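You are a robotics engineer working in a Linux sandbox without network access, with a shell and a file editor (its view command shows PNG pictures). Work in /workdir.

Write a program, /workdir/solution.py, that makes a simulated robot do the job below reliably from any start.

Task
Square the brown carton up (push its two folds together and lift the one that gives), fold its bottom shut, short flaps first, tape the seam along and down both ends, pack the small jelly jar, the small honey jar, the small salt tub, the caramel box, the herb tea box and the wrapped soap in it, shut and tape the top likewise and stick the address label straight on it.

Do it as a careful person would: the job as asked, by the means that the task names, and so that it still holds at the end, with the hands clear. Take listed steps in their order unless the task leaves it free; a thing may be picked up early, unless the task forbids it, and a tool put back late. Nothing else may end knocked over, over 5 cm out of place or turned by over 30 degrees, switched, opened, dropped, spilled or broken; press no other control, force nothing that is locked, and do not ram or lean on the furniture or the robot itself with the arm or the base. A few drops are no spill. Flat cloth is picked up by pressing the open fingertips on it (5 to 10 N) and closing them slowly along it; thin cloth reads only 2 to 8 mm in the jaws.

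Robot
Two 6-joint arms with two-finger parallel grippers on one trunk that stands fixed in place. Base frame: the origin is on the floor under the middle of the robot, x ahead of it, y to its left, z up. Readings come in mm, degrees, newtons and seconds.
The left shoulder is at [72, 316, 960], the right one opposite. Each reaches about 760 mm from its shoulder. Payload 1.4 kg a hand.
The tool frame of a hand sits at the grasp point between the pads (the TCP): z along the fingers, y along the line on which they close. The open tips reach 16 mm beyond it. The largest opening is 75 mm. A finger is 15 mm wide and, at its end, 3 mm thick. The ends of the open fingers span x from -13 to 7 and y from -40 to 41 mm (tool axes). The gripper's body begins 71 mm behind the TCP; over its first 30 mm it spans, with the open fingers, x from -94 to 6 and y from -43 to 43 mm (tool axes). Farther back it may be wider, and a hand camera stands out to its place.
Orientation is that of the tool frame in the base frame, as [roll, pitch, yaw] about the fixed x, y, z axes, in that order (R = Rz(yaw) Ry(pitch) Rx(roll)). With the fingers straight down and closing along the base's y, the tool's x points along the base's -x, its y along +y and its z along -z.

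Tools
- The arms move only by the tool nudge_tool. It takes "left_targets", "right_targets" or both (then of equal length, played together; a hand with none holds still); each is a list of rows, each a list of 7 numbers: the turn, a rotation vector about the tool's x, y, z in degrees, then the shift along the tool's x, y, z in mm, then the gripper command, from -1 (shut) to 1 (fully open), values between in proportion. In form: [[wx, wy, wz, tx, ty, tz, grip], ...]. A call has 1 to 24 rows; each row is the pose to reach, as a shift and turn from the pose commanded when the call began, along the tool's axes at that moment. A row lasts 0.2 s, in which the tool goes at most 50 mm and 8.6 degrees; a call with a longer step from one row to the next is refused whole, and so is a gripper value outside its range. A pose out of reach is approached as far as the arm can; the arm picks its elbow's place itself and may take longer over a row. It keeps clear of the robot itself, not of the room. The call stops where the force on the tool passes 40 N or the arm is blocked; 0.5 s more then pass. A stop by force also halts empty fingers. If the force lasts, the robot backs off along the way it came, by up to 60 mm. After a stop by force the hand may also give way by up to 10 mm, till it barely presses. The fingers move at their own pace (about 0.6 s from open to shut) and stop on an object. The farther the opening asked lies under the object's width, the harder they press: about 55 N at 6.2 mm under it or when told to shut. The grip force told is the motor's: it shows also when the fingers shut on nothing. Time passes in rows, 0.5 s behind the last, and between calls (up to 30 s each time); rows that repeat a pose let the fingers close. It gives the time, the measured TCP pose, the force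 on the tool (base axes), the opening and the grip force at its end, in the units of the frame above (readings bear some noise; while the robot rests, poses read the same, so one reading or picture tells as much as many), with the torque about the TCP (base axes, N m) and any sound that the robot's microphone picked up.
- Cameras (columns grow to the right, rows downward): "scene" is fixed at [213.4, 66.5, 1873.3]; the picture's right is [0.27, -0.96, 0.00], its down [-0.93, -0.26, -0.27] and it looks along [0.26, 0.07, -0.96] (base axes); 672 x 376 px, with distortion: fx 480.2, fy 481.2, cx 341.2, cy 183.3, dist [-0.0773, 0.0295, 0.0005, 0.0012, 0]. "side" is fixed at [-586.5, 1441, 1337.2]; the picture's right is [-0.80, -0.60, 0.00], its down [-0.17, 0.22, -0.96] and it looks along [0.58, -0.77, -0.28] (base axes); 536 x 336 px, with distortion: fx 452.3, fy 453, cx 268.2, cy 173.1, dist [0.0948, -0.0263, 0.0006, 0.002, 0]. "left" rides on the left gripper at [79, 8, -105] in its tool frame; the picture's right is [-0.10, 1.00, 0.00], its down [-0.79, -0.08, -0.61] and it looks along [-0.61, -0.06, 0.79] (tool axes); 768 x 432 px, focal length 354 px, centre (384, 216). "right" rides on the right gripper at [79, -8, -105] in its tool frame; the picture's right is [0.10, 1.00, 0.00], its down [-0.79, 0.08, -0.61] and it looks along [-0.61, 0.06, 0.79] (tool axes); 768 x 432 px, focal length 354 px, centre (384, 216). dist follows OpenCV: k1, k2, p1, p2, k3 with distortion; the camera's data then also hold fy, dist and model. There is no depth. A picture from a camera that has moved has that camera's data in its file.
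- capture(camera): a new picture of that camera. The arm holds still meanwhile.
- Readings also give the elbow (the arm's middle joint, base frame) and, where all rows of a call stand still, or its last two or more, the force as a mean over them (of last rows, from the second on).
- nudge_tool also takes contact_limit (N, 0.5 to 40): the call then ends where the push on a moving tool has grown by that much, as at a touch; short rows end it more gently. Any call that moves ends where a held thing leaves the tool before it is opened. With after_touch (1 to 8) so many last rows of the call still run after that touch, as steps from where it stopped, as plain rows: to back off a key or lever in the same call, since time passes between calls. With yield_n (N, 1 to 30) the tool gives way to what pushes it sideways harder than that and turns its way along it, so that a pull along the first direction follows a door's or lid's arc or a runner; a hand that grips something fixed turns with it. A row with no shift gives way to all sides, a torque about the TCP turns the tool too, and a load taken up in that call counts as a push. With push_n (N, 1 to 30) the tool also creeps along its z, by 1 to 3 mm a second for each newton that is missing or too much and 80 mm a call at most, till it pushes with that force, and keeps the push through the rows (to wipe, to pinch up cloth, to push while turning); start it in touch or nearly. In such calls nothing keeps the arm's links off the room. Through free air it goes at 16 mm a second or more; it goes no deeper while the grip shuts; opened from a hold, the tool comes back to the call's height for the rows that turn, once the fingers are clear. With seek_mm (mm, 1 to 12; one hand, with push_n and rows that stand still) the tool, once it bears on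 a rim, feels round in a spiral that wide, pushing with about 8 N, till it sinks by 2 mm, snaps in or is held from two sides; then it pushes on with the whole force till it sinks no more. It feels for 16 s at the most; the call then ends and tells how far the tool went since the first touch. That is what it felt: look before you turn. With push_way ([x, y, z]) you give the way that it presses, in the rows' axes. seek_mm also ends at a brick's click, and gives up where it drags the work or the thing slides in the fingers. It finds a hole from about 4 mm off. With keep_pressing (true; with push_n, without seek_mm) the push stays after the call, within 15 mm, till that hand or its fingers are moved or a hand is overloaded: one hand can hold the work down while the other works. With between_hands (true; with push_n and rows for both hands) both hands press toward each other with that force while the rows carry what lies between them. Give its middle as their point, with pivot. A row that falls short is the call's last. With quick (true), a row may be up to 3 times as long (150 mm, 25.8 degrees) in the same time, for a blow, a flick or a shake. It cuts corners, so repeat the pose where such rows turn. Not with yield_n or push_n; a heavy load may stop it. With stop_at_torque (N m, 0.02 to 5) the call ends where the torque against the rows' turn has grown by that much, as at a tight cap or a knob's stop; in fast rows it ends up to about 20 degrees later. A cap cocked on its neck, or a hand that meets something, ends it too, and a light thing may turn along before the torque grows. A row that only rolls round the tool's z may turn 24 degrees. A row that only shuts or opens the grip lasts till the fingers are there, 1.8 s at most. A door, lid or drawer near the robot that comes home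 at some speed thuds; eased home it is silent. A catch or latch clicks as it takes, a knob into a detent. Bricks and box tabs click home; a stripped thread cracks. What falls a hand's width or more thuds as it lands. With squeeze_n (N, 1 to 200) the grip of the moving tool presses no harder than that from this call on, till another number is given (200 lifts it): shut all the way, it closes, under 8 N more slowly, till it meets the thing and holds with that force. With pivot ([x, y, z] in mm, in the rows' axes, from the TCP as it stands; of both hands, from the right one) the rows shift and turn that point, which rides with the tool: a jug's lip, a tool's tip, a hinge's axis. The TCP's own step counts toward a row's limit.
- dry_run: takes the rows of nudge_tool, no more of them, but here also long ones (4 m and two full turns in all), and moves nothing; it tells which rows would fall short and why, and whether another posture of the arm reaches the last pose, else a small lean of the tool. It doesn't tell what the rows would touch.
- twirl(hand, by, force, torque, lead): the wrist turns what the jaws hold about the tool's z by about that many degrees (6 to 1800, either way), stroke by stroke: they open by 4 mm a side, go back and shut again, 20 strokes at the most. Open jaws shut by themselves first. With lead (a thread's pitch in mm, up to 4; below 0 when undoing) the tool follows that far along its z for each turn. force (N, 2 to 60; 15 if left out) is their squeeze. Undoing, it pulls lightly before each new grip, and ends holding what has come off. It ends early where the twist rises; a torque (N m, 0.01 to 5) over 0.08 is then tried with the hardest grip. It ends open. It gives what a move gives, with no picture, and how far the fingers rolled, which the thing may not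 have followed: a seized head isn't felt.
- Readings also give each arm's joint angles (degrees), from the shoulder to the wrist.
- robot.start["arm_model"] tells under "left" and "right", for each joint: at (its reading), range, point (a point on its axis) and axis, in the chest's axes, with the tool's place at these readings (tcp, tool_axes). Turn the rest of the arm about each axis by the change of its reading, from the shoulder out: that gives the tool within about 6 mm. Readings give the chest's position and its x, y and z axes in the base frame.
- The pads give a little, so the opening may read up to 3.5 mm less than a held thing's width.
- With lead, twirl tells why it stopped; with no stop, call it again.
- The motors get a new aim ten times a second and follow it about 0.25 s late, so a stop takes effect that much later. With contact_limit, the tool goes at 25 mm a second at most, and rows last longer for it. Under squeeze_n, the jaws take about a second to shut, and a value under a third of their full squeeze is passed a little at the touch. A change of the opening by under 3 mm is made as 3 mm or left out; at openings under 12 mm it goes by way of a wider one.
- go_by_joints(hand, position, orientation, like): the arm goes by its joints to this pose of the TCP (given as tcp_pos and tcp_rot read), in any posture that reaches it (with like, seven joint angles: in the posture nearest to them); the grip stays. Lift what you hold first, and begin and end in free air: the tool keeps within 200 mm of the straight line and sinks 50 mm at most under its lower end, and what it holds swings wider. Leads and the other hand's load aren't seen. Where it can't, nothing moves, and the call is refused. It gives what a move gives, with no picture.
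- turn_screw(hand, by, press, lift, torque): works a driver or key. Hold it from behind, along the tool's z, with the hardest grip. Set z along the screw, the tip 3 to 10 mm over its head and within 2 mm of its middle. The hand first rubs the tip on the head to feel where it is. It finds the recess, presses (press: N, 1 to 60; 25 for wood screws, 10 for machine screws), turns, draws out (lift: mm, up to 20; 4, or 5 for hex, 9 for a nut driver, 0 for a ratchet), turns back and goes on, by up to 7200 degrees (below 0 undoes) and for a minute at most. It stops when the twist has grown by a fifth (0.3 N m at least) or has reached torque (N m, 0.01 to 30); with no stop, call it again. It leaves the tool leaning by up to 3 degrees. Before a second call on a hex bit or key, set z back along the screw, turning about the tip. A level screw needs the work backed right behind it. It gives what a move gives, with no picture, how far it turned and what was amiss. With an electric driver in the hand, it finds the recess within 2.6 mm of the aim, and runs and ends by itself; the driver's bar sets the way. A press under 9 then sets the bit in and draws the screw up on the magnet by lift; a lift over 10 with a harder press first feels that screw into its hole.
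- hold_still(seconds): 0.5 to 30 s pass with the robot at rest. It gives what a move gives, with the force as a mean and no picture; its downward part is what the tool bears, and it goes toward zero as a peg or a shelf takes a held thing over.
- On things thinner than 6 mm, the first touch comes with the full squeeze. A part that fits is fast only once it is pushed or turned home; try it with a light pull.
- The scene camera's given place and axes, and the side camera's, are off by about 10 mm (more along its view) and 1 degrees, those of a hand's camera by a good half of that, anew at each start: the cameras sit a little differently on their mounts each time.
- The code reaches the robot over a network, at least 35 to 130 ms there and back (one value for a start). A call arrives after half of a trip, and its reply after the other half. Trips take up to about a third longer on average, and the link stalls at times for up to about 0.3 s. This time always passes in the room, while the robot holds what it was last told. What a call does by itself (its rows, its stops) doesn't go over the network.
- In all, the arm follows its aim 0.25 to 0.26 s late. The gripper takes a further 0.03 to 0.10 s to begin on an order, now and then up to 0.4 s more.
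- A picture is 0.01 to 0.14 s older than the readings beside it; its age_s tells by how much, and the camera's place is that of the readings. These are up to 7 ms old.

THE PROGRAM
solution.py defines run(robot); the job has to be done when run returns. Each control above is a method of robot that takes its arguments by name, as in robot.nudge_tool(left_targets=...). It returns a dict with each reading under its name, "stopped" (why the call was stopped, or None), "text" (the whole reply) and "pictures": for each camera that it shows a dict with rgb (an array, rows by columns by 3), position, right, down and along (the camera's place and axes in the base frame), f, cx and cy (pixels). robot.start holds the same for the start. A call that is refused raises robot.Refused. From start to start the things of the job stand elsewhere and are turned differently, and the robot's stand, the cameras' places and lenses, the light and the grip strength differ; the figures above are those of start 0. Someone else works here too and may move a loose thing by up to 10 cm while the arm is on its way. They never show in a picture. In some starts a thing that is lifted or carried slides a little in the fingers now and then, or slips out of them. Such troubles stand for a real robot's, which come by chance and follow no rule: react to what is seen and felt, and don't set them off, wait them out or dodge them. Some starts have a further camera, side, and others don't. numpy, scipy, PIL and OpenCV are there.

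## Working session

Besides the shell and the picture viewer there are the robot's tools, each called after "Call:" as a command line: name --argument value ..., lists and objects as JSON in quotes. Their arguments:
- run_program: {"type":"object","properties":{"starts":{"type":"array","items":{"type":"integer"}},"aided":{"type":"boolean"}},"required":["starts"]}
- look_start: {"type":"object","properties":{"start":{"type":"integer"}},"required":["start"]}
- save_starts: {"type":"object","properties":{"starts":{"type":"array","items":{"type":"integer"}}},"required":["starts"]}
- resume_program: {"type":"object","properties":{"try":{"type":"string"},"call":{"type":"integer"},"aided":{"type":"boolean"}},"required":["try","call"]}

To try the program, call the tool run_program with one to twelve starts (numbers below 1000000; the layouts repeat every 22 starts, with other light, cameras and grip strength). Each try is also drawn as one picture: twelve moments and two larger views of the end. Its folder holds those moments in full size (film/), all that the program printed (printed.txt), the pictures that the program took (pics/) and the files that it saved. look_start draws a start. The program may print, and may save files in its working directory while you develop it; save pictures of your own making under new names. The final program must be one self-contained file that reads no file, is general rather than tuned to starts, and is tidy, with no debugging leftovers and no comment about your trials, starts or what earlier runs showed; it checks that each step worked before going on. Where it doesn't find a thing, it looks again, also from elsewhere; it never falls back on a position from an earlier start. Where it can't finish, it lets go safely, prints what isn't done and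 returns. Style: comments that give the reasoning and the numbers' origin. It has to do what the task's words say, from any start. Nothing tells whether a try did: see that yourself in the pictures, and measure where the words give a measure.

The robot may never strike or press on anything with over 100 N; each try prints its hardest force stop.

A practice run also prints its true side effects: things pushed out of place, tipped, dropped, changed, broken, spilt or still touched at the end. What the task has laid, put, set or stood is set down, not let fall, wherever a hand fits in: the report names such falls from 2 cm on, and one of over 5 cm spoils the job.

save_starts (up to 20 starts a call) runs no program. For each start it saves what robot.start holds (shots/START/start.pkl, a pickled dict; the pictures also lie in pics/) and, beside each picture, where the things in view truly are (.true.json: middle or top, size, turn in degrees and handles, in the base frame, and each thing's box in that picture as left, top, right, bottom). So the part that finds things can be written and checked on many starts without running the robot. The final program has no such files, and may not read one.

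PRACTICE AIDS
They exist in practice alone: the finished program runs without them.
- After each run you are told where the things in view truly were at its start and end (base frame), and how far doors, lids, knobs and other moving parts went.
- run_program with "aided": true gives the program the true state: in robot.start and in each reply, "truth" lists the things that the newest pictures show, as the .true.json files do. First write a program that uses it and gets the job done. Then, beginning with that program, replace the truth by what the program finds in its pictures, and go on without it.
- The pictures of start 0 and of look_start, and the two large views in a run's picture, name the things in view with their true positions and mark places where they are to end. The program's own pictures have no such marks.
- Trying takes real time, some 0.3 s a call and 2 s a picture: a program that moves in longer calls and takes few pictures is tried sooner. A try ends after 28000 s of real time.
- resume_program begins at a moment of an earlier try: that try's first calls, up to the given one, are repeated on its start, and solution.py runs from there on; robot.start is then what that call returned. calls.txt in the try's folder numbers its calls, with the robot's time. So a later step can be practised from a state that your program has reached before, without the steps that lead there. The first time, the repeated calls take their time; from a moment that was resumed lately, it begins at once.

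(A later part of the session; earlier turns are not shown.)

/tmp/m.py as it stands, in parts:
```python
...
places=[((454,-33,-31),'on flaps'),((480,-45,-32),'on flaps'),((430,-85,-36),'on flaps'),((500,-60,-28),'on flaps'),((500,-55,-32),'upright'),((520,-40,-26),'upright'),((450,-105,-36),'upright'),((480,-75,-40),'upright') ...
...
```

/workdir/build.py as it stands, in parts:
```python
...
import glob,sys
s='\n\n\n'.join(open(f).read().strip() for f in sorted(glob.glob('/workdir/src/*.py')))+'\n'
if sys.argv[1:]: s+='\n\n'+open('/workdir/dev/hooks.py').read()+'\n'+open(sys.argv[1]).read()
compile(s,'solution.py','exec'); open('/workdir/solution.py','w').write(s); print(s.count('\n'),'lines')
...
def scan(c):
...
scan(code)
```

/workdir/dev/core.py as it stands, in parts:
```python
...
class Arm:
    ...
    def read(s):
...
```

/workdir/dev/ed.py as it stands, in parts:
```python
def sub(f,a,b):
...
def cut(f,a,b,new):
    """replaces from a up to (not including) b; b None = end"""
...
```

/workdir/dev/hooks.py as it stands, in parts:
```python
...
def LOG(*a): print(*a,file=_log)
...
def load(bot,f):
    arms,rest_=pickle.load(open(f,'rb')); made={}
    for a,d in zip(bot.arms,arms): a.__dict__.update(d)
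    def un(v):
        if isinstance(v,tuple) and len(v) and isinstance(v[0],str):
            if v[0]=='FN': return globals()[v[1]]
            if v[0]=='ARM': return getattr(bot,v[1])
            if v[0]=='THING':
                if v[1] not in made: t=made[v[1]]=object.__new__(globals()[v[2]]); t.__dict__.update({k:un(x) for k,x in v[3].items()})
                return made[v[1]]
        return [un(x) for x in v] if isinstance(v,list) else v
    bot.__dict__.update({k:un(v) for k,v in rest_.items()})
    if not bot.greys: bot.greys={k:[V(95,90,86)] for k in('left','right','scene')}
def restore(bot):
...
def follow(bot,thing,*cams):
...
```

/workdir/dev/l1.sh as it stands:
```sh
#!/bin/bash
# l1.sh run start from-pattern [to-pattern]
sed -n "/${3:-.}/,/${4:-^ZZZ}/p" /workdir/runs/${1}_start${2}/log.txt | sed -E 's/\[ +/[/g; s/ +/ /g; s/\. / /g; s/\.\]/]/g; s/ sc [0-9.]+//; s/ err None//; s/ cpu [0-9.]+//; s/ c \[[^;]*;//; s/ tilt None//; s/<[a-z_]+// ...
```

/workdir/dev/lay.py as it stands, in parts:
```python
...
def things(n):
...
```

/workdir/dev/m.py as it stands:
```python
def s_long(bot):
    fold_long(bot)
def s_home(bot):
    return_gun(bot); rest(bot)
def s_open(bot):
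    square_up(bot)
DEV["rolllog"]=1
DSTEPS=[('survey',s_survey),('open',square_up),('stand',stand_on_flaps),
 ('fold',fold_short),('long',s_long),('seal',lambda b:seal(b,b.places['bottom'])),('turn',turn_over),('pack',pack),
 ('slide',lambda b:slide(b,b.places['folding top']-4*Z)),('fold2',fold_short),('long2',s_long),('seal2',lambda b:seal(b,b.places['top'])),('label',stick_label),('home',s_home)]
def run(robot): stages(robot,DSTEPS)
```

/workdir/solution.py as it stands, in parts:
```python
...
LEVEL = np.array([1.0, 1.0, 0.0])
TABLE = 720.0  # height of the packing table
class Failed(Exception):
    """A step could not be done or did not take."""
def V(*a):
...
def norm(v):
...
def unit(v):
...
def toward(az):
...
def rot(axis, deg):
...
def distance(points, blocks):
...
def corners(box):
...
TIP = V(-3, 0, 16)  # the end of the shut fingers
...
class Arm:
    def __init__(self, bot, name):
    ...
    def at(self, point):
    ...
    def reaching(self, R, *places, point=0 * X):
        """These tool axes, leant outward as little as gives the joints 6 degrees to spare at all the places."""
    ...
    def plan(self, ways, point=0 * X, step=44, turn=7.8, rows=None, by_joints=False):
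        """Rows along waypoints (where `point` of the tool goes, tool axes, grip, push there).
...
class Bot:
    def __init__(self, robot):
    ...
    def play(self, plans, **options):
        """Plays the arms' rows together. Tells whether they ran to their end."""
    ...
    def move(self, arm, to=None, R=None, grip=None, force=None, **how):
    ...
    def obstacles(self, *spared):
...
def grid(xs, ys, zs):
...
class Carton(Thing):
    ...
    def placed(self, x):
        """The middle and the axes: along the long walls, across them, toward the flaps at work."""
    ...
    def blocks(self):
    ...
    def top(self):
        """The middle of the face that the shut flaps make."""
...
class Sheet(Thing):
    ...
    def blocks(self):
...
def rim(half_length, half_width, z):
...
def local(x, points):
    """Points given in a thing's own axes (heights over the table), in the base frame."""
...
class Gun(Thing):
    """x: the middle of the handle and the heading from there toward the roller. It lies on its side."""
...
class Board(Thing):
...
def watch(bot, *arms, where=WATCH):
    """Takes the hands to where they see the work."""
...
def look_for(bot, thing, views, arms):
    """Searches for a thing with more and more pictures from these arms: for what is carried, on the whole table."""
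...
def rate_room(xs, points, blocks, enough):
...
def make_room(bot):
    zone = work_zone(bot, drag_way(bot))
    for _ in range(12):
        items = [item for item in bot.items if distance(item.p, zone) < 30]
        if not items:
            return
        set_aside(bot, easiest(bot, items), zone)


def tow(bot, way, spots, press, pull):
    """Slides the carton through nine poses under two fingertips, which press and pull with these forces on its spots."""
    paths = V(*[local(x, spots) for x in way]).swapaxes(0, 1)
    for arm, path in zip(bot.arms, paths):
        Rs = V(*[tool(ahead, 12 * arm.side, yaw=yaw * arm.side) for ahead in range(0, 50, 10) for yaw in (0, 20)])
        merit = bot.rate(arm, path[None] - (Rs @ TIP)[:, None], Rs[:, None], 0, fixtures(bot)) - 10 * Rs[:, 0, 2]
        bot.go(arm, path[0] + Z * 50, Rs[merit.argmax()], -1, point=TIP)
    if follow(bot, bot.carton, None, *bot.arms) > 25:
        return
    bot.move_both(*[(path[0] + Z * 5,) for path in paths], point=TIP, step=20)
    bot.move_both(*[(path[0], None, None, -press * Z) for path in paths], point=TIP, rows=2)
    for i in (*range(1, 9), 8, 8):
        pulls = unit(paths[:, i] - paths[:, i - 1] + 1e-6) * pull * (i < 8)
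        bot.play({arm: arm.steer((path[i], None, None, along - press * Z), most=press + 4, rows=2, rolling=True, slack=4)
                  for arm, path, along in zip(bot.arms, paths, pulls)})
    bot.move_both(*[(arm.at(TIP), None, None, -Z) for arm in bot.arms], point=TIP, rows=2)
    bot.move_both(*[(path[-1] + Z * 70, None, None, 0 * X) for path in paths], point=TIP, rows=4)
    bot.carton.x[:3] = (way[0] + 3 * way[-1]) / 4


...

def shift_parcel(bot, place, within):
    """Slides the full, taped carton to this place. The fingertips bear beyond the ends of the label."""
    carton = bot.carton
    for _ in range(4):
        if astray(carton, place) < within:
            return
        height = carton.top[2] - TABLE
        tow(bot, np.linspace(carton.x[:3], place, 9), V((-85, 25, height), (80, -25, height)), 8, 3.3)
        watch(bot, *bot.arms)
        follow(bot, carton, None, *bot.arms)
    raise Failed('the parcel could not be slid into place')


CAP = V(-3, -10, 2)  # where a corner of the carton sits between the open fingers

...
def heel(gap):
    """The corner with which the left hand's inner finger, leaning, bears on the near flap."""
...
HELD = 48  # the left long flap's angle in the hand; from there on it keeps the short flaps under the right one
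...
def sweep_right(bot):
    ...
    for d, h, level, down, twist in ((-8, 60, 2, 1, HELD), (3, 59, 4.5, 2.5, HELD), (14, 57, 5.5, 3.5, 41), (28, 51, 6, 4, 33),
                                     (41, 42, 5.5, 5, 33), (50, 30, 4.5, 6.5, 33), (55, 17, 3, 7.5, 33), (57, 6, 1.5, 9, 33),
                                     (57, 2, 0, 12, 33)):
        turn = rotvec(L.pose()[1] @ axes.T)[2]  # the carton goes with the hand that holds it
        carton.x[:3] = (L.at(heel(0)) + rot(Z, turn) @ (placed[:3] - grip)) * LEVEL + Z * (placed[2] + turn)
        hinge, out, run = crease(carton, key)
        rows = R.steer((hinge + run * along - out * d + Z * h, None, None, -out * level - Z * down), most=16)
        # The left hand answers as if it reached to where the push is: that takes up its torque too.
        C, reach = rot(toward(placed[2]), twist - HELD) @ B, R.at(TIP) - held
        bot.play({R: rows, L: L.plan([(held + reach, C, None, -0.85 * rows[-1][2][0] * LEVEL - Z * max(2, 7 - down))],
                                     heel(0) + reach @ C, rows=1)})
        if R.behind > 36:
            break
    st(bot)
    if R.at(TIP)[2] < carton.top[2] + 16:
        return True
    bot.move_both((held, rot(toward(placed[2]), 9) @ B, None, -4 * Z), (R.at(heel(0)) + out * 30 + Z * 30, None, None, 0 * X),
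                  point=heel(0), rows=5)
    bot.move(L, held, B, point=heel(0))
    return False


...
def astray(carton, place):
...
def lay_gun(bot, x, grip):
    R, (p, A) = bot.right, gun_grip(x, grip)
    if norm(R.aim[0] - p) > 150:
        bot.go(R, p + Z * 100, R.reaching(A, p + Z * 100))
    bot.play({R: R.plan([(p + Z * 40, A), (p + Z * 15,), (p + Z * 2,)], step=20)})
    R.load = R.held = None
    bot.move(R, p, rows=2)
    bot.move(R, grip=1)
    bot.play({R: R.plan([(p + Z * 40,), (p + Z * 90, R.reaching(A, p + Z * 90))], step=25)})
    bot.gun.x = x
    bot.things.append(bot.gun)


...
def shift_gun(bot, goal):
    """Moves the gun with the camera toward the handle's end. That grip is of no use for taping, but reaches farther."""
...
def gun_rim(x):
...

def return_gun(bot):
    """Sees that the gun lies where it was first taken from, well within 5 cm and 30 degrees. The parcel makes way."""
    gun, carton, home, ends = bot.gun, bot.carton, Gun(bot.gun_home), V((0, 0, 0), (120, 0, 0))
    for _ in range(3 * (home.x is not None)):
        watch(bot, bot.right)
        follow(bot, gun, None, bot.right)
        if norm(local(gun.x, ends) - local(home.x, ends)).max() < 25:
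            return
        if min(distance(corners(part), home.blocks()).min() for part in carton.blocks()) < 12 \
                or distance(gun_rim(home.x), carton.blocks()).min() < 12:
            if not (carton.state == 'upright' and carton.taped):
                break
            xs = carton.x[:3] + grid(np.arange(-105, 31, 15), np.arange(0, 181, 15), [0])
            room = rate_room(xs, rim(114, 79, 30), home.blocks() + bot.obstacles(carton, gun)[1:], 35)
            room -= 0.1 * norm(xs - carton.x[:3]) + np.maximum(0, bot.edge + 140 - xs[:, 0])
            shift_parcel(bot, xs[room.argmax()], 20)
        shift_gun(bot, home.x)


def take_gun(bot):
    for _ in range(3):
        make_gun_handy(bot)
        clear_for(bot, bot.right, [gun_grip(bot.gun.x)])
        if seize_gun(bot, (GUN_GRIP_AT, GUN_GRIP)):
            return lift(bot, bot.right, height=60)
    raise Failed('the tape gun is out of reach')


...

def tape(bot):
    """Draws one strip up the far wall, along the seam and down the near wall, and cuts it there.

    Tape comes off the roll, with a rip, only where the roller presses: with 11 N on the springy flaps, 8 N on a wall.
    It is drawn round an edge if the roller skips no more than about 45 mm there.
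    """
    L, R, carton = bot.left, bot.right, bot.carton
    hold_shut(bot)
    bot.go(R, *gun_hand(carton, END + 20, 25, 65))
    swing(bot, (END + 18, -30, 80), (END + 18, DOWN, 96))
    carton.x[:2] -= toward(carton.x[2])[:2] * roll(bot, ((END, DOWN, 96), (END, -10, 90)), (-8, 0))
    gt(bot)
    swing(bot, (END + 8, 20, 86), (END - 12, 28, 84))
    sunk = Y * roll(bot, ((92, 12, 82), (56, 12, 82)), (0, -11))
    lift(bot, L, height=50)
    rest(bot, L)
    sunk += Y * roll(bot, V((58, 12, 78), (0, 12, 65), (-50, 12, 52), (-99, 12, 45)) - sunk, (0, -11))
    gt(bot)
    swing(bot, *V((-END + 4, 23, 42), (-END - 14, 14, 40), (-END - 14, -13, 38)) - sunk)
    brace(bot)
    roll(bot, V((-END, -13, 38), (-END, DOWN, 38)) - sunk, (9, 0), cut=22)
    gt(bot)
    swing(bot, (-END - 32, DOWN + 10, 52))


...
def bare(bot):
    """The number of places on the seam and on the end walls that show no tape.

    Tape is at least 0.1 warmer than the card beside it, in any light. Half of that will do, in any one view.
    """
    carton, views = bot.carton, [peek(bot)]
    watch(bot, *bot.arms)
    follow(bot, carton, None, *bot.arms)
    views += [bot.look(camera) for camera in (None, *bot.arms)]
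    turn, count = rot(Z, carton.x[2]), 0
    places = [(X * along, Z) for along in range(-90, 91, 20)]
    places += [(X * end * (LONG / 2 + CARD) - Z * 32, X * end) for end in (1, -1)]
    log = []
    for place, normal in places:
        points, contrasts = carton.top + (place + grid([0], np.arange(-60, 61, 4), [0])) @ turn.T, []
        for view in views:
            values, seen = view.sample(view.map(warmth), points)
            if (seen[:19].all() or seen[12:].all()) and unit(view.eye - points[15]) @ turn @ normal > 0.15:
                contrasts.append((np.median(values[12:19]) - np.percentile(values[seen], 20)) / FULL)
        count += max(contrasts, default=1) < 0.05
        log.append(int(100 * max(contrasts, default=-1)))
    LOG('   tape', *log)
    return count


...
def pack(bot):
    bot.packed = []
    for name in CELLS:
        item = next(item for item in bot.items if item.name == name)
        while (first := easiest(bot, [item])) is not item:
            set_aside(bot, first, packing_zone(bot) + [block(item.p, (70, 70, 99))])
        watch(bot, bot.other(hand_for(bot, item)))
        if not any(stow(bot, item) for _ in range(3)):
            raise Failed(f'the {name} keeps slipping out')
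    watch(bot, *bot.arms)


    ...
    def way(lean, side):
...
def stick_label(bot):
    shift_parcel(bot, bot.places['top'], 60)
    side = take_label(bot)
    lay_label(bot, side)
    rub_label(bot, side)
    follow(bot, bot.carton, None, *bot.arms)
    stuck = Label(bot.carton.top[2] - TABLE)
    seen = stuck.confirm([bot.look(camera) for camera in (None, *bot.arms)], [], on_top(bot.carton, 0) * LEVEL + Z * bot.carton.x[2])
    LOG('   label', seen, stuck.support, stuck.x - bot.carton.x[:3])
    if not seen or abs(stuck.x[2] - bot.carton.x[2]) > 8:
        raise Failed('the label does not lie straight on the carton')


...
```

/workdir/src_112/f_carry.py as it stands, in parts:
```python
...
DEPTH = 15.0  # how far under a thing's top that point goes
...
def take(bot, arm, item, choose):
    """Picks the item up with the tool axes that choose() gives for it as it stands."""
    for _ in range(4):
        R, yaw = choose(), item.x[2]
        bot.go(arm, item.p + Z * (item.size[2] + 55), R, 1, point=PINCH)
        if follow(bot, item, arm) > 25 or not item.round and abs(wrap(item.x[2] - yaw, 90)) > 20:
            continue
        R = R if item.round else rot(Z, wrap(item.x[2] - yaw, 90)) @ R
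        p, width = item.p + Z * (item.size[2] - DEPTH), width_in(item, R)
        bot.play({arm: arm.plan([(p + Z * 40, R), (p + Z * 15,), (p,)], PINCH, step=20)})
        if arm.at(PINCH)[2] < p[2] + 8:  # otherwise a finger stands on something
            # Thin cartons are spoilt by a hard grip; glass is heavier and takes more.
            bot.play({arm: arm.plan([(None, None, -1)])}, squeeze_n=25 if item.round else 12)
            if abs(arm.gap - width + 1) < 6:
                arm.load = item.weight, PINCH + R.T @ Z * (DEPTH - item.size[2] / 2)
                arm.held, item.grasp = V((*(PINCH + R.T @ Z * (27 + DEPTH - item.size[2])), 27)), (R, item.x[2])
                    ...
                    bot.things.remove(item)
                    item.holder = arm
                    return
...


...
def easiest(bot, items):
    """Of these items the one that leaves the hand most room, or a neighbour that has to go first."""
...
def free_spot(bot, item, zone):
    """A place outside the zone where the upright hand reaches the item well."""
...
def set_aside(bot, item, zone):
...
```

```bash
cd /workdir; dev/l1.sh 112 53 'CKPT home' | head -60; dev/l1.sh 112 58 'CKPT home' | head -40
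```

```text
CKPT home call 1040 t 1385
 saw tape gun [593 -360 61] moved 2 sup 0.92/139 err [-2.6 5.7 0.8] 
 dq [0.4 -1.5 3.3 -1.5 0.6 0.3]
#1043 go | l [430 23 877] e[-3 2 0] f[-0.7 0.2 -0.5] g0
 anchored [0.6 -0.5 0.7 -0.4 0.5 0.4] 1390
#1045 go | r [550 -107 877] e[1 0 0] f[1.5 1 -1.5] g0
 saw carton [491 -45 -31 90 90 90 90 90] moved 2 sup 0.72/257 cin [492, -51, 728] yaw 149.0; bt=90 ft=90 lt=90 rt=90 bw=91 lw=89 rw=89
#1049 tow | l [432 20 834] e[-1 0 2] f[-0.3 -0.5 -2.4] g0 | r [548 -106 832] e[-1 0 0] f[2 1.3 -2.5] g0
#1050 tow | l [433 22 828] e[0 1 1] f[-0.2 -0.8 -10 ] g0 | r [550 -106 832] e[2 1 5] f[2.8 1.8 -11.9] g0
#1051 tow | l [433 27 828] e[4 -7 0] f[-0.5 4.5 -5.8] g0 | r [550 -102 832] e[5 -9 5] f[3.4 7.1 -14.8] g0
#1052 tow | l [428 48 827] e[3 1 0] f[-1.2 4 -7.5] g0 | r [544 -85 832] e[2 -4 5] f[1.2 6.3 -12.1] g0
#1053 tow | l [425 59 827] e[3 -1 0] f[-1.5 4.2 -6.8] g0 | r [540 -73 832] e[3 -6 5] f[1.3 6.9 -12.3] g0
#1054 tow | l [420 74 827] e[2 1 0] f[-1.7 4 -6.7] g0 | r [536 -58 832] e[2 -3 5] f[0.8 6.8 -11.6] g0
#1055 tow | l [415 87 827] e[1 0 0] f[-1.8 4 -6.3] g0 | r [532 -44 832] e[2 -3 5] f[0.7 6.9 -11.5] g0
#1056 tow | l [410 101 827] e[0 1 0] f[-1.8 3.6 -6.3] g0 | r [527 -29 832] e[1 -1 5] f[0.7 6.8 -11.6] g0
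#1057 tow | l [406 113 827] e[-1 1 0] f[-1.6 3.4 -6.6] g0 | r [524 -16 832] e[1 -1 5] f[0.4 6.7 -11.6] g0
#1058 tow | l [406 115 827] e[3 -11 0] f[-0.8 2.4 -5.2] g0 | r [523 -14 833] e[4 -12 6] f[1.9 5.8 -13.6] g0
#1059 tow | l [406 115 827] e[3 -10 -1] f[-1.2 3.9 -5.3] g0 | r [523 -15 832] e[4 -12 6] f[1.6 7.2 -13.4] g0
#1060 tow | l [406 114 827] e[3 -11 0] f[-1.5 5.4 -5.5] g0 | r [523 -15 832] e[4 -12 6] f[1.4 8.7 -13.3] g0
#1061 tow | l [404 114 826] e[-1 0 -1] f[-0.3 -0.4 -2.1] g0 | r [521 -18 831] e[-2 -3 -2] f[-1 -0.3 1.7] g0
#1062 tow | l [401 126 895] e[-1 1 -2] f[0.5 0.8 3.2] g0 | r [518 -1 894] e[-1 0 -3] f[-1.9 -1.5 2.6] g0
#1063 go | l [306 232 986] e[0 -1 0] f[-0 0 0.9] g74
#1064 go | r [306 -233 988] e[-1 0 1] f[0.1 0.5 -0.5] g75
 saw carton [466 40 -31 90 90 90 90 90] moved 7 sup 0.85/435 cin [466, 35, 728] yaw 150.0; bb=90 bt=90 ft=90 lt=90 rt=90 bw=91 rw=89
#1068 go | l [405 104 878] e[-1 -1 1] f[-0.5 0.2 -0.9] g0
#1069 go | r [525 -20 878] e[2 1 1] f[-0.2 0.1 -1.2] g0
#1073 go | l [308 232 988] e[1 -1 2] f[0.1 -0.2 -0.1] g75
#1074 go | r [306 -232 991] e[0 1 4] f[1.3 0.9 -2 ] g74
 saw carton [466 40 -30 91 90 90 90 90] moved inf sup 0.86/440 cin [466, 35, 728] yaw 150.0; bb=90 bt=90 ft=90 lt=90 rt=90 bw=91 rw=89
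 saw carton [466 40 -31 91 90 90 90 90] moved 0 sup 0.86/440 cin [466, 35, 728] yaw 150.0; bb=90 bt=90 ft=90 lt=90 rt=90 bw=91 rw=89
#1081 go | l [404 104 876] e[-1 0 -1] f[-0.3 0.2 -0.2] g0
 dq [0.2 -1.4 5.1 -4.5 0.3 0.2]
#1082 go | r [521 -24 872] e[-1 -2 -5] f[-1.4 -0.9 0.6] g0
 anchored [0.3 -1.6 2 -2.3 0.2 0.3] 1432
 saw carton [467 41 -30 91 90 90 90 90] moved 2 sup 0.90/440 cin [466, 35, 728] yaw 150.0; bt=90 ft=90 lt=90 rt=90 bw=91 lw=89 rw=89
#1087 tow | l [406 103 832] e[0 -1 0] f[-0.6 -0.1 -2.1] g0 | r [521 -23 827] e[-1 0 -5] f[0.7 0.6 -1.7] g0
#1088 tow | l [405 106 827] e[0 1 0] f[-0.5 -0.6 -10.7] g0 | r [522 -21 827] e[0 2 0] f[0.3 0.3 -10 ] g0
#1089 tow | l [406 104 827] e[1 -3 0] f[-0.4 3.6 -8.5] g0 | r [522 -20 827] e[0 0 0] f[-0.2 3.9 -9.9] g0
#1090 tow | l [406 104 827] e[1 -5 0] f[0.1 4.4 -7.1] g0 | r [522 -19 828] e[1 -2 1] f[-0.1 4.2 -10 ] g0
#1091 tow | l [406 104 827] e[1 -8 0] f[0.1 5.7 -5.8] g0 | r [522 -19 827] e[1 -5 0] f[-0.6 4.4 -9.7] g0
#1092 tow | l [406 115 827] e[2 0 0] f[-0.5 5.5 -6.6] g0 | r [518 -14 827] e[-3 -2 0] f[-0.6 4.1 -8.7] g0
#1093 tow | l [407 115 827] e[3 -3 0] f[-0.5 5.8 -5.9] g0 | r [518 -14 827] e[-2 -4 0] f[0.3 5.1 -9.8] g0
#1094 tow | l [407 125 827] e[3 4 0] f[-1.3 5.1 -7.1] g0 | r [515 -6 827] e[-4 0 0] f[0.4 4.6 -9 ] g0
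#1095 tow | l [407 125 827] e[3 2 0] f[-1.3 4.7 -6.9] g0 | r [514 -6 827] e[-4 -2 0] f[0.7 4.6 -9.2] g0
#1096 tow | l [407 126 826] e[4 0 -1] f[-1.3 1.2 -6.5] g0 | r [514 -6 827] e[-4 -4 0] f[1.9 2.2 -9.9] g0
#1097 tow | l [407 127 826] e[4 1 -1] f[-1.8 1.1 -6.6] g0 | r [514 -7 827] e[-4 -5 0] f[2.4 2.8 -9.9] g0
#1098 tow | l [407 126 827] e[4 1 0] f[-2.2 1 -6.5] g0 | r [514 -7 827] e[-4 -5 0] f[2.5 3 -9.6] g0
#1099 tow | l [409 126 828] e[1 0 1] f[-0.3 0.2 0.7] g0 | r [513 -8 827] e[-1 -1 -1] f[0.7 0.5 -0.7] g0
#1100 tow | l [402 127 896] e[0 1 -1] f[0.4 -0.1 2.5] g0 | r [516 -4 899] e[-3 -2 2] f[-1 0 -1.7] g0
#1101 go | l [306 231 989] e[0 -2 2] f[0.4 -0.1 -0.4] g75
#1102 go | r [305 -233 990] e[-1 0 4] f[1.8 1 -2.6] g75
 saw carton [460 55 -35 91 90 90 90 90] moved 4 sup 0.57/276 cin [462, 51, 728] yaw 146.0; bb=90 bt=90 ft=90 lt=90 rt=90 bw=91 rw=89
#1106 go | l [403 125 878] e[-1 0 1] f[-0.3 -0.1 -1 ] g0
#1107 go | r [514 -8 877] e[3 3 0] f[-0.5 -0.3 -0.4] g0
 saw carton [465 58 -34 91 90 90 90 90] moved 5 sup 0.92/446 cin [462, 51, 728] yaw 146.0; bt=90 ft=90 lt=90 rt=90 bw=91 lw=89 rw=89
#1111 tow | l [404 124 832] e[0 -1 0] f[-0.5 -0.3 -2.4] g0 | r [509 -11 827] e[-2 0 -5] f[1 0.8 -1.5] g0
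#1112 tow | l [405 124 827] e[1 -1 0] f[-0.3 -0.5 -10.2] g0 | r [511 -10 828] e[-1 1 1] f[0.4 0.5 -10.2] g0
#1113 tow | l [406 126 827] e[2 1 0] f[-3.2 1.7 -10.6] g0 | r [508 -10 827] e[-4 0 0] f[3.1 3.2 -9.5] g0
#1114 tow | l [406 125 827] e[2 0 0] f[-3.3 1.7 -10.3] g0 | r [508 -10 827] e[-5 -2 0] f[3.4 3.2 -9.2] g0
#1115 tow | l [406 126 827] e[2 1 0] f[-3.5 1.6 -10.3] g0 | r [508 -10 827] e[-6 -3 0] f[3.8 3.4 -9.4] g0
CKPT home call 855 t 1144
 saw tape gun [546 -397 57] moved 3 sup 0.82/99 err [-1.6 1 1.9] 
#858 go | l [440 19 878] e[-1 0 1] f[-0.4 0 -1.3] g0
#859 go | r [551 -113 877] e[-1 0 0] f[0.6 0.5 -0.9] g0
 saw carton [496 -51 -33 90 90 90 90 90] moved 4 sup 0.70/257 cin [498, -52, 728] yaw 147.0; bt=90 ft=90 lt=90 rt=90 bw=91 lw=89 rw=89
#863 tow | l [440 18 835] e[-1 0 3] f[-0.5 -0.3 -2.7] g0 | r [553 -113 834] e[1 1 2] f[0.2 0.5 -2.4] g0
#864 tow | l [439 20 826] e[-2 2 -1] f[-0.2 -0.6 -10 ] g0 | r [552 -114 829] e[0 0 3] f[0.7 0.9 -10.8] g0
#865 tow | l [438 22 826] e[3 -2 -1] f[-2.3 2.7 -6.9] g0 | r [552 -113 829] e[5 -5 2] f[-2 3.4 -9.4] g0
#866 tow | l [432 28 826] e[2 -1 -1] f[-2.6 3.4 -6.1] g0 | r [546 -106 829] e[5 -4 2] f[-2.8 3.5 -8.4] g0
#867 tow | l [424 36 826] e[0 0 -1] f[-2.5 3.2 -6 ] g0 | r [537 -97 829] e[2 -1 2] f[-2.9 3.4 -7.8] g0
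#868 tow | l [420 40 826] e[1 -1 -1] f[-2.6 3.3 -6.1] g0 | r [534 -93 829] e[4 -2 2] f[-3.3 3.5 -8.1] g0
#869 tow | l [412 47 826] e[-1 1 -1] f[-2.6 3.2 -6.1] g0 | r [525 -85 829] e[0 1 2] f[-3.2 3.3 -7.7] g0
#870 tow | l [410 50 826] e[3 -2 -1] f[-2.8 3.5 -6.2] g0 | r [520 -80 829] e[1 -1 2] f[-3.3 3.3 -8.3] g0
#871 tow | l [401 58 826] e[-1 1 -1] f[-2.9 3.5 -6.1] g0 | r [511 -72 829] e[-1 2 2] f[-3.3 2.8 -7.9] g0
#872 tow | l [400 59 826] e[4 -4 -2] f[-0.8 1.7 -5.9] g0 | r [511 -71 829] e[3 -3 2] f[-1.1 1.1 -8.7] g0
#873 tow | l [400 59 826] e[4 -4 -2] f[-1.3 2.3 -5.7] g0 | r [511 -71 829] e[3 -3 2] f[-1.7 1.3 -8.4] g0
#874 tow | l [400 59 826] e[4 -4 -1] f[-1.7 2.8 -5.8] g0 | r [511 -71 829] e[3 -3 2] f[-2 1.6 -8.3] g0
#875 tow | l [400 59 826] e[0 0 0] f[-0.5 0.3 -0.7] g0 | r [511 -73 834] e[0 -1 5] f[-0 -0.1 0.1] g0
#876 tow | l [394 64 894] e[-2 0 -3] f[0.2 1.1 3.9] g0 | r [509 -71 893] e[2 -2 -4] f[-0.7 -0.3 2.6] g0
#877 go | l [306 232 987] e[-1 -1 0] f[-0.1 -0.2 0.7] g75
#878 go | r [308 -232 987] e[2 1 0] f[-0.8 -0.2 0.7] g75
 saw carton [472 -23 -33 90 90 90 90 90] moved 10 sup 0.74/385 cin [471, -25, 728] yaw 147.0; fb=90 bt=90 ft=90 lt=90 rt=90 bw=91 rw=89
#882 go | l [412 45 877] e[-1 1 0] f[-0.4 0.1 -1 ] g0
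#883 go | r [524 -88 878] e[-1 0 1] f[-0.1 0.2 -1 ] g0
 saw carton [470 -24 -32 90 90 90 90 90] moved 2 sup 0.78/368 cin [471, -25, 728] yaw 147.0; bt=90 ft=90 lt=90 rt=90 bw=91 lw=89 rw=89
#887 tow | l [413 44 833] e[-1 0 1] f[-0.4 -0.1 -2.8] g0 | r [526 -88 833] e[0 0 1] f[-0.1 0.2 -0.9] g0
#888 tow | l [412 46 826] e[-1 2 -1] f[-0.3 -0.5 -10 ] g0 | r [524 -90 828] e[-2 -2 1] f[0.3 0.8 -9.9] g0
#889 tow | l [413 48 826] e[1 1 -1] f[-2.3 2.2 -8.5] g0 | r [524 -90 828] e[1 -4 1] f[-1.9 3.8 -9.4] g0
#890 tow | l [413 47 826] e[3 -1 -1] f[-2.4 2.6 -7 ] g0 | r [524 -89 827] e[3 -7 0] f[-2 4.3 -8.7] g0
#891 tow | l [410 50 826] e[3 -2 -1] f[-2.7 3 -6.5] g0 | r [520 -82 827] e[1 -1 0] f[-2.2 4.2 -7.5] g0
#892 tow | l [407 53 826] e[2 -1 -1] f[-2.9 3.4 -6 ] g0 | r [517 -77 827] e[0 1 0] f[-2.4 3.8 -7.5] g0
#893 tow | l [403 56 826] e[0 0 -1] f[-3 3.5 -5.9] g0 | r [516 -76 827] e[2 0 0] f[-2.5 3.7 -7.9] g0
#894 tow | l [401 58 826] e[0 0 -1] f[-2.8 3.4 -5.9] g0 | r [513 -72 827] e[1 1 0] f[-2.8 3.5 -7.6] g0
#895 tow | l [398 61 826] e[0 0 -1] f[-2.8 3.4 -5.9] g0 | r [511 -70 827] e[1 1 0] f[-2.7 3.4 -7.8] g0
#896 tow | l [397 62 825] e[1 -2 -2] f[-0.6 1.2 -6.1] g0 | r [511 -69 827] e[3 0 0] f[-0.6 1.1 -8.5] g0
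#897 tow | l [397 62 825] e[1 -2 -2] f[-0.7 1.4 -6.2] g0 | r [511 -68 827] e[3 0 0] f[-0.9 1.1 -8.4] g0
#898 tow | l [397 62 825] e[1 -1 -2] f[-0.9 1.7 -6 ] g0 | r [511 -68 827] e[3 0 0] f[-1.4 1 -8.2] g0
#899 tow | l [397 62 824] e[0 0 -1] f[0 0.5 0.6] g0 | r [511 -69 829] e[0 -1 2] f[-0.5 -0.4 -0.8] g0
#900 tow | l [394 64 895] e[-1 0 -2] f[0.6 0.8 3.6] g0 | r [506 -71 887] e[-1 -2 -10] f[-0.7 -0.7 3 ] g0
#901 go | l [306 233 987] e[-1 0 0] f[0.1 -0.3 0.3] g74
```

```bash
cd /workdir; sed -n '/^def twist_left/,/^def sweep_right/p;/^def draw_off/,$p' src/h_fold.py; grep -n "^def locate" -A32 src/d_things.py; grep -n "^class Item" -A45 src/d_things.py
```

```text
def twist_left(bot):
    """The left hand twists the left long flap in and shuts on it, so that it keeps the short ones down by itself.

    The heel stays well inside the near flap's edge, or it would wedge between that edge and the wall.
    It keeps pushing down, or the twist would tip the empty carton.
    """
    L, R, carton = bot.left, bot.right, bot.carton
    place = on_near(carton, 97, 53)
    bot.creep(L, [(place, astride(carton, 46, 8), opening(40), None)], heel(40), rows=2)
    push = Z * L.pushing[2]

    def twist(*steps):
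        bot.play({L: [L.plan([(p, astride(carton, 46, angle), opening(gap), push)], heel(gap), rows=1)[0] for p, angle, gap in steps]})
        return L.behind < 25

    def shut_at(angle):
        return on_flap(carton, 'n+', angle, 15, -1.5, 31 - LONG / 2)

    if not (twist(*[(place, angle, gap) for angle, gap in ((16, 35), (24, 31), (32, 28), (40, 26), (47, 26), (54, 26), (60, 26))])
            and twist(*[(place + (shut_at(60) - place) * t, 60, 26 * (1 - t)) for t in (0.3, 0.6, 1, 1)])):
        return False
    st(bot)
    lift(bot, R)
    twist(*[(shut_at(angle), angle, 0) for angle in (54, HELD)])
    st(bot)
    return 1 < L.gap < 12


def long_pusher(bot, arm):
    """This hand's long flap, where along it the hand pushes, and the tool axes that leave the other hand room."""
    key, along, *axes = ('n+', -52, 50, 8, -160) if arm is bot.left else ('n-', 40, 28, 70, -150)
    return key, along, pusher(arm, bot.carton, key, along, *axes)


def bend_long(bot, arm, start):
    """Ploughs this hand's long flap flat from the angle at which it stands, and keeps it pressed."""
    carton, (key, along, A) = bot.carton, long_pusher(bot, arm)
    bot.go(arm, plough(carton, key, A, start, along)[0] + Z * 35 + crease(carton, key)[1] * 8, A, -1, point=TIP)
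    bot.creep(arm, [(p, None, None, f * np.clip((angle - start + 8) / 30, 0, 0.8)) for angle in np.linspace(start - 10, 92, 7)
                    for p, f in [plough(carton, key, A, angle, along)]])
    bot.move(arm, force=-10 * Z, rows=2)
    st(bot)


def sweep_right(bot):
def draw_off(bot, gap):
    """Opens the left hand on its long flap and draws it off bit by bit, wider where a fingertip is caught."""
    L = bot.left
    place, A = L.pose()
    bot.move(L, place + Z * 4, A, opening(gap), 0 * X, rows=3)
    for length in (10, 15, 20, 25):
        gap = min(75, gap + 20 * (L.behind > 8))
        bot.move(L, L.aim[0] - A[:, 2] * length, grip=opening(gap))


def fold_long(bot):
    L, R, carton = bot.left, bot.right, bot.carton
    if not any(sweep_right(bot) for _ in range(3)):
        raise Failed('the right long flap did not fold')
    carton.expect(right=92, left=24)
    bot.move(R, R.at(TIP), long_pusher(bot, R)[2], force=-10 * Z, point=TIP)
    bot.move(L, *L.pose(), force=0 * X, rows=3)
    draw_off(bot, 22)
    if not glance(bot, None, L):
        watch(bot, L)
        follow(bot, carton, None, L)
    bend_long(bot, L, 22)
    lift(bot, L, R)


def astray(carton, place):
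    return norm((carton.x[:3] - place) * V(1, 1, 5))


def shove(bot, place, within=22):
    """Pushes the folded carton to its place with a fingertip, each time on the spot of wall that lies farthest out."""
    carton = bot.carton
    spots = V(*[(along, side * HALF, carton.placed(carton.x)[0][2] - TABLE - 12) for along in (-80, 80) for side in (-1, 1)])
    spots = np.r_[spots, spots[:2] * Z + V(-X, X) * (LONG / 2 + CARD)]

    def best_push(p, inward, depth):
        Rs = V(*[leaning(tilt, heading(inward) + az, camera) for tilt in (-15, 5, 30, 45, 60) for az in range(-60, 61, 30)
                 for camera in range(0, 360, 30)])
        there = bot.obstacles(carton) + Carton(np.r_[carton.x[:2] + inward[:2] * depth, carton.x[2:]], carton.state).blocks()
        merits = V(*[np.minimum(bot.rate(arm, (p - inward * 20 - Rs @ TIP)[:, None], Rs[:, None], 0, bot.obstacles()),
                                bot.rate(arm, (p + inward * depth - Rs @ TIP)[:, None], Rs[:, None], 0, there, 10) + 10)
                     for arm in bot.arms])
        i, j = np.unravel_index(merits.argmax(), merits.shape)
        return depth + 5 * min(0, merits[i, j] - 22), bot.arms[i], Rs[j], p, inward, depth

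    for _ in range(10):
        if astray(carton, place) < within:
            return
        ps, inwards = local(carton.x, spots), V(Y, -Y, Y, -Y, X, -X) @ rot(Z, carton.x[2]).T
        depths = ((local(place, spots) - ps) * inwards).sum(1)
        depths *= min(1, 50 / depths.max())
        merit, arm, R, p, inward, depth = max((best_push(*push) for push in zip(ps, inwards, depths) if push[2] > 0),
                                              key=lambda push: push[0])
        if merit < -30:
            break
        bot.go(arm, p - inward * 20, R, -1, point=TIP)
        bot.creep(arm, [(p + inward * d, None, None, 0 * X) for d in (*np.arange(0, depth, 12), depth, depth)], most=7)
        bot.move(arm, p + inward * (depth - 20), force=0 * X, point=TIP, rows=3)
        carton.x[:2] += inward[:2] * depth / 2
        watch(bot, arm)
        follow(bot, carton, None, *bot.arms)
    if astray(carton, place) > within + 18:
        raise Failed('the carton could not be pushed into place')


def fold_short(bot):
    """Begins with the near flap in the left hand, and ends with the left long flap there."""
    L, R, carton = bot.left, bot.right, bot.carton
    fold_far(bot)
    bot.move(L, grip=0)
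    lift(bot, L, height=50)
    if not glance(bot, None, L, R):
        follow(bot, carton, None, L, R)
    for _ in range(3):
        bend_near(bot)
        if press_short(bot) and twist_left(bot):
            return carton.expect(left=HELD, far=86, near=90)
        bot.move(L, L.at(0 * X), astride(carton, 46), opening(50), 0 * X)
        draw_off(bot, 50)
        lift(bot, L, R, height=70)
        follow(bot, carton, None, L, R)
    raise Failed('the short flaps did not fold')


def check_fold(bot):
    """Let go, folded long flaps rest at 50 degrees or more. One that stands higher shows in the outline, and is bent again."""
    carton = bot.carton
    for _ in range(3):
        carton.expect(far=88, near=88, left=50, right=55)
        views = recognise(bot, carton)
        angles = {arm: 0 if carton.cover(views, key, 8) > carton.cover(views, key, 52) + 7 else carton.x[4 + FLAPS.index(key)]
                  for arm, key in zip(bot.arms, ('n+', 'n-'))}
        LOG('   standing', np.round(list(angles.values())))
        if min(angles.values()) > 42:
            return
        for arm in sorted(angles, key=angles.get, reverse=True):  # the hand on the folded flap holds the carton
            bend_long(bot, arm, angles[arm] if angles[arm] > 42 else max(0, angles[arm] - 12))
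        lift(bot, *bot.arms)
    raise Failed('the long flaps did not fold')


def fold(bot):
    fold_short(bot)
    fold_long(bot)
313:def locate(bot, views, thing, near=None, within=130):
314-    """Searches the table, or the part round `near`, and fits the best match. Tells whether it is convincing."""
315-    xs, ys = (np.arange(230, 960, 10), np.arange(-650, 800, 10)) if near is None else \
316-        (np.arange(c - within, c + within + 1, 10) for c in near[:2])
317-    poses = grid(xs, ys, thing.yaws)
318-    for box in bot.obstacles(thing):
319-        poses = poses[block_distance(poses * LEVEL + Z * box[0][2], box) > 12]
320-    score = thing.search(views, poses) if len(poses) else np.zeros(1)
321-    before, trials = thing.x, [(False, 0, 0, thing.x)]
322-    for _ in range(3):
323-        thing.score = score.max()
324-        if thing.score < 0.015 or max(trial[:2] for trial in trials) > (True, thing.enough[0] + 0.12):
325-            break
326-        pose = poses[score.argmax()]
327-        for turn in thing.turns:
328-            thing.x = before
329-            trials.append((thing.confirm(views, bot.things, pose + Z * turn), thing.support, thing.found, thing.x))
330-        score = score * (norm((poses - pose) * V(1, 1, 2 * (len(thing.yaws) > 1))) > 40)
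331-    good, thing.support, thing.found, x = max(trials, key=lambda trial: trial[:2])
332-    thing.x = x if good else before
333-    return good
334-
335-
336-def find_fence(views):
337-    """The y at which the grey table ends on the right. A fence may stand right there."""
338-    ys = np.arange(-440, -800, -10.0)
339-    points = grid(np.arange(430, 800, 20), ys, [TABLE]).reshape(-1, len(ys), 3)
340-    total, count = (a.sum(0) for a in sightings(views, grey, points))
341-    share = total / (count + 1)
342-    return ys[np.cumsum(share - 0.45).argmax()]
205:class Item(Thing):
206-    def __init__(self, name):
207-        self.size, self.round, self.top, self.side = GOODS[name]
208-        super().__init__(name, vivid if self.side else white)
209-        self.weight, self.holder = 1.5 if self.round else 0.7, None
210-        self.turns = (0,) if self.round else range(0, 90 if self.size[0] == self.size[1] else 180, 30)
211-
212-    def solid(self, x):
213-        length, width, height = self.size
214-        if self.round:
215-            return local(x, np.r_[ring(width / 2, 0, 20), ring(width / 2, height - 12, 20), ring(24, height, 20)])
216-        return local(x, grid((-length / 2, length / 2), (-width / 2, width / 2), (0, height)))
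217-
218-    def parts(self, x):
219-        # The soap's sides are as grey as the table: only its top stands out.
220-        return [self.solid(x) if self.side else self.solid(x)[1::2]]
221-
222-    def bulk(self):
223-        return [self.solid(self.x)]
224-
225-    def blocks(self):
226-        return [block(self.p + Z * self.size[2] / 2, self.size / 2, rot(Z, self.x[2]))]
227-
228-    def probes(self):
229-        height = self.size[2]
230-        return [(ring(13, height, 6), self.top, 1), (ring(50, height), self.top, 0), (ring(60, 0), grey, 1)] \
231-            + [(ring(20, 12), self.side, 1)] * bool(self.side)
232-
233-
234-class Gun(Thing):
235-    """x: the middle of the handle and the heading from there toward the roller. It lies on its side."""
236-    AXIS = 29.0  # the height of its middle plane
237-    yaws = np.arange(0, 360, 8)
238-
239-    def __init__(self, x=None):
240-        super().__init__('tape gun', vivid, x)
241-
242-    def parts(self, x):
243-        handle = np.r_[grid((-55, 69), (-12, 12), (17, 43)), grid((-55, 69), (-8, 8), (13, 47))]
244-        return [local(x, handle), local(x, np.r_[ring(53.5, 4, 24), ring(53.5, 55, 24)] + V(132, 25, 0))]
245-
246-    def bulk(self):
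247-        return self.parts(self.x) + [local(self.x, grid((190, 247), (-46, 0), (4, 54)))]
248-
249-    def blocks(self):
250-        return [block(local(self.x, middle), half, rot(Z, self.x[2])) for middle, half in
```

```bash
cd /workdir; grep -n "GOODS = " -A8 src/d_things.py; grep -n "DEPTH" src/*.py; sed -n 1,30p src/a_geom.py; grep -n "def block_distance" -A14 src/a_geom.py; grep -nE "LOG\(|\b(st|gt|it|lt|tt)\(bot" src/*.py
```

```text
200:GOODS = {'herb tea box': (V(50, 50, 64), False, leaf, leaf), 'jelly jar': (V(52, 52, 62), True, gold, red),
201-         'salt tub': (V(50, 50, 60), True, brown, blue), 'caramel box': (V(52, 40, 60), False, vivid, orange),
202-         'honey jar': (V(52, 52, 62), True, gold, amber), 'soap': (V(54, 42, 34), False, white, None)}
203-
204-
205-class Item(Thing):
206-    def __init__(self, name):
207-        self.size, self.round, self.top, self.side = GOODS[name]
208-        super().__init__(name, vivid if self.side else white)
src/f_carry.py:5:DEPTH = 15.0  # how far under a thing's top that point goes
src/f_carry.py:16:    tcps = (p + Z * (item.size[2] - DEPTH) - Rs @ PINCH)[:, None] + V(0 * Z, 65 * Z)
src/f_carry.py:33:        p, width = item.p + Z * (item.size[2] - DEPTH), width_in(item, R)
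src/f_carry.py:39:                arm.load = item.weight, PINCH + R.T @ Z * (DEPTH - item.size[2] / 2)
src/f_carry.py:40:                arm.held, item.grasp = V((*(PINCH + R.T @ Z * (27 + DEPTH - item.size[2])), 27)), (R, item.x[2])
src/f_carry.py:53:    width, grip = width_in(item, item.grasp[0]), p + Z * (item.size[2] - DEPTH)
src/k_pack.py:37:        pinch = foot + edge + np.einsum('kij,kj->ki', T, Z * (item.size[2] - DEPTH) - edge)
import re

import cv2
import numpy as np
from scipy.spatial import ConvexHull
from scipy.spatial.transform import Rotation

# =====================================================================================
# Geometry. Lengths are in mm, angles in degrees, forces in N, all in the base frame.
# =====================================================================================
X, Y, Z = np.eye(3)
LEVEL = np.array([1.0, 1.0, 0.0])
TABLE = 720.0  # height of the packing table


class Failed(Exception):
    """A step could not be done or did not take."""


def V(*a):
    return np.array(a, float)


def norm(v):
    return np.linalg.norm(v, axis=-1)


def unit(v):
    return np.asarray(v, float) / norm(v)[..., None]

86:def block_distance(points, box):
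87-    d = abs((points - box[0]) @ box[2]) - box[1]
88-    return norm(np.maximum(d, 0)) + np.minimum(d.max(-1), 0)
89-
90-
91-def distance(points, blocks):
92-    return np.min([block_distance(points, box) for box in blocks], 0)
93-
94-
95-def corners(box):
96-    signs = np.array([(i, j, k) for i in (-1, 1) for j in (-1, 1) for k in (-1, 1)])
97-    return box[0] + (signs * box[1]) @ box[2].T
98-
99-
100-def drum(middle, radius, z0, z1):
src/e_survey.py:152:    LOG('    recognise', bot.carton.state, np.round(merits, 2).tolist(), bot.carton.x.round())
src/g_open.py:233:    LOG('places', bot.flat_place, *bot.places.values(), bot.gun.x.round(), bot.gun_home)
src/h_fold.py:85:    st(bot)
src/h_fold.py:88:    st(bot)
src/h_fold.py:159:    st(bot)
src/h_fold.py:185:    st(bot)
src/h_fold.py:213:    st(bot)
src/h_fold.py:216:    st(bot)
src/h_fold.py:233:    st(bot)
src/h_fold.py:260:    st(bot)
src/h_fold.py:361:        LOG('   standing', np.round(list(angles.values())))
src/i_tape.py:157:    LOG('beside', merit[best], apart(best), spots[best], Rs[best][:, 2])
src/i_tape.py:276:    gt(bot)
src/i_tape.py:282:    gt(bot)
src/i_tape.py:286:    gt(bot)
src/i_tape.py:330:    LOG('   tape', *log)
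src/i_tape.py:346:            LOG('   ! taping:', trouble)
src/k_pack.py:111:        LOG('   short', round(short), 'gap', arm.gap)
src/k_pack.py:121:            it(bot)
src/l_label.py:36:        LOG('   feeder', total.sum(), count.sum())
src/l_label.py:59:    lt(bot, 'scene', 'right')
src/l_label.py:69:    lt(bot, 'scene', 'left')
src/l_label.py:88:    lt(bot, 'scene', 'left', 'right')
src/l_label.py:99:    LOG('   label', seen, stuck.support, stuck.x - bot.carton.x[:3])
```

```bash
cd /workdir; cat > /tmp/e1.py <<'EOF'
exec(open('/workdir/dev/ed.py').read())
import re,glob
# C
s=open('/workdir/src/f_carry.py').read()
s=s.replace("DEPTH = 15.0  # how far under a thing's top that point goes\n","")
s=s.replace("(item.size[2] - DEPTH)","item.hold").replace("(DEPTH - item.size[2] / 2)","(item.size[2] / 2 - item.hold)").replace("(27 + DEPTH - item.size[2])","(27 - item.hold)")
open('/workdir/src/f_carry.py','w').write(s)
sub('k_pack',"(item.size[2] - DEPTH)","item.hold")
sub('d_things',"        self.weight, self.holder = 1.5 if self.round else 0.7, None\n",
"        self.weight, self.holder = 1.5 if self.round else 0.7, None\n        self.hold = 0.75 * self.size[2]  # the height at which it is pinched: high, so that the hand needn't go deep into the carton\n")
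# D
sub('g_open',"        items = [item for item in bot.items if distance(item.p, zone) < 30]\n",
"        items = [item for item in bot.items for gap in [distance(item.p, zone)]\n                 if gap < 30 and distance(free_spot(bot, item, zone), zone) > gap + 8]\n")
sub('k_pack',"""        while (first := easiest(bot, [item])) is not item:
            set_aside(""","""        for _ in range(3):
            if (first := easiest(bot, [item])) is item:
                break
            set_aside(""")
# A
sub('g_open',"""    for i in (*range(1, 9), 8, 8):
        pulls = unit(paths[:, i] - paths[:, i - 1] + 1e-6) * pull * (i < 8)
""","""    for i in (*range(1, 9), 8, 8):
        ahead = unit(paths[:, i] - paths[:, i - 1] + 1e-6)
        lag = ((paths[:, i] - [arm.at(TIP) for arm in bot.arms]) * ahead).sum(1).mean()
        pulls = ahead * pull * (i < 8 or lag > 8)
""")
cut('g_open',"def shift_parcel(","CAP = V(",'''def shift_parcel(bot, place):
    """Slides the full, taped carton toward this place, which takes 10 N. The fingertips bear beyond the ends of the label."""
    carton, height = bot.carton, bot.carton.top[2] - TABLE
    tow(bot, np.linspace(carton.x[:3], place, 9), V((-85, 25, height), (80, -25, height)), 8, 4.5)
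    watch(bot, *bot.arms)
    follow(bot, carton, None, *bot.arms)


''')
sub('l_label',"    shift_parcel(bot, bot.places['top'], 60)\n","""    for _ in range(3):
        if astray(bot.carton, bot.places['top']) > 60:
            shift_parcel(bot, bot.places['top'])
""")
cut('i_tape',"def return_gun(","def take_gun(",'''def return_gun(bot):
    """Sees that the gun lies where it was first taken from, well within 5 cm and 30 degrees. The parcel makes way."""
    if bot.gun_home is None:
        return
    gun, carton, home, ends = bot.gun, bot.carton, Gun(bot.gun_home), V((0, 0, 0), (120, 0, 0))
    for _ in range(7):
        watch(bot, bot.right)
        follow(bot, gun, None, bot.right)
        if norm(local(gun.x, ends) - local(home.x, ends)).max() < 25:
            return
        if min(distance(corners(part), home.blocks()).min() for part in carton.blocks()) > 12 \\
                and distance(gun_rim(home.x), carton.blocks()).min() > 12:
            shift_gun(bot, home.x)
        elif carton.state == 'upright' and carton.taped:
            xs = carton.x[:3] + grid(np.arange(-105, 31, 15), np.arange(0, 181, 15), [0])
            room = rate_room(xs, rim(114, 79, 30), home.blocks() + bot.obstacles(carton, gun)[1:], 45)
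            shift_parcel(bot, xs[(room - 0.1 * norm(xs - carton.x[:3]) - np.maximum(0, bot.edge + 140 - xs[:, 0])).argmax()])
    raise Failed('the tape gun could not be put back')


''')
# B
sub('h_fold',"""        C, reach = rot(toward(placed[2]), twist - HELD) @ B, R.at(TIP) - held
        bot.play({R: rows, L: L.plan([(held + reach, C, None, -0.85 * rows[-1][2][0] * LEVEL - Z * max(2, 7 - down))],
                                     heel(0) + reach @ C, rows=1)})
        if R.behind > 36:
            break
""","""        C, reach, push = rot(toward(placed[2]), twist - HELD) @ B, R.at(TIP) - held, rows[-1][2][0] * LEVEL
        L.load = -max(2, 7 - down), heel(0)  # it also presses down, or the carton would tip
        bot.play({R: rows, L: L.plan([(held + reach, C, None, -push * min(0.85, 8 / (norm(push) + 1e-6)))],
                                     heel(0) + reach @ C, rows=1)})
        if R.behind > 36:
            break
    L.load = None
""")
# E
sub('i_tape',"""    bot.play({R: R.plan([(p + Z * 40, A), (p + Z * 15,), (p + Z * 2,)], step=20)})
    R.load = R.held = None
    bot.move(R, p, rows=2)
    bot.move(R, grip=1)
    bot.play({R: R.plan([(p + Z * 40,), (p + Z * 90, R.reaching(A, p + Z * 90))], step=25)})
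    bot.gun.x = x
    bot.things.append(bot.gun)
""","""    if R.gap > 15:
        bot.play({R: R.plan([(p + Z * 40, A), (p + Z * 15,), (p + Z * 2,)], step=20)})
    R.load = R.held = None
    bot.gun.x = x
    bot.things.append(bot.gun)
    if R.gap < 15:  # it has slipped out
        return look_for(bot, bot.gun, [], [R])
    bot.move(R, p, rows=2)
    bot.move(R, grip=1)
    bot.play({R: R.plan([(p + Z * 40,), (p + Z * 90, R.reaching(A, p + Z * 90))], step=25)})
""")
# debug lines
sub('i_tape',"""        try:
            tape(bot)
        except Failed as trouble:
            LOG('   ! taping:', trouble)
""","""        with suppress(Failed):  # what has come of it is judged by the pictures
            tape(bot)
""")
sub('a_geom',"import re\n","import re\nfrom contextlib import suppress\n")
sub('i_tape',"    log = []\n","    log = []  #D\n")
sub('i_tape',"default=-1)))\n","default=-1)))  #D\n")
for f in glob.glob('/workdir/src/*.py'):
    s=open(f).read()
    s=re.sub(r'(?m)^( *(LOG\(|(st|gt|it|lt)\(bot).*\))$',r'\1  #D',s)
    open(f,'w').write(s)
EOF
python3 /tmp/e1.py
python3 - <<'EOF'
s=open('/workdir/build.py').read()
s=s.replace("if sys.argv[1:]: s+=","if not sys.argv[1:]: s=''.join(l for l in s.splitlines(True) if not l.rstrip().endswith('#D'))\nif sys.argv[1:]: s+=")
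open('/workdir/build.py','w').write(s)
s=open('/workdir/dev/hooks.py').read()
s+='''
def _finit(self,*a): Exception.__init__(self,*a); LOG('   ! Failed:',*a)
Failed.__init__=_finit
'''
open('/workdir/dev/hooks.py','w').write(s)
EOF
python3 build.py; grep -nE "LOG|#D|\b(st|gt|it|lt)\(bot" solution.py; python3 build.py dev/m.py; sed -n 1,20p src/f_carry.py | head -8
```

```text
2928 lines
3103 lines
# =====================================================================================
# Carrying the goods
# =====================================================================================
PINCH = V(-3, 0, 6)  # the middle of what the pads touch in a shallow grip


def grips(item):
    """Tool axes that close level on the item: from all sides, leaning about the closing line."""
```

```bash
cd /workdir; python3 - <<'EOF'
s=open('/workdir/dev/hooks.py').read()
s=s.replace("    if not bot.greys:","    for t in getattr(bot,'items',[]): t.hold=0.75*t.size[2]\n    if not bot.greys:")
open('/workdir/dev/hooks.py','w').write(s)
EOF
python3 build.py dev/m.py
```

```text
3104 lines
```

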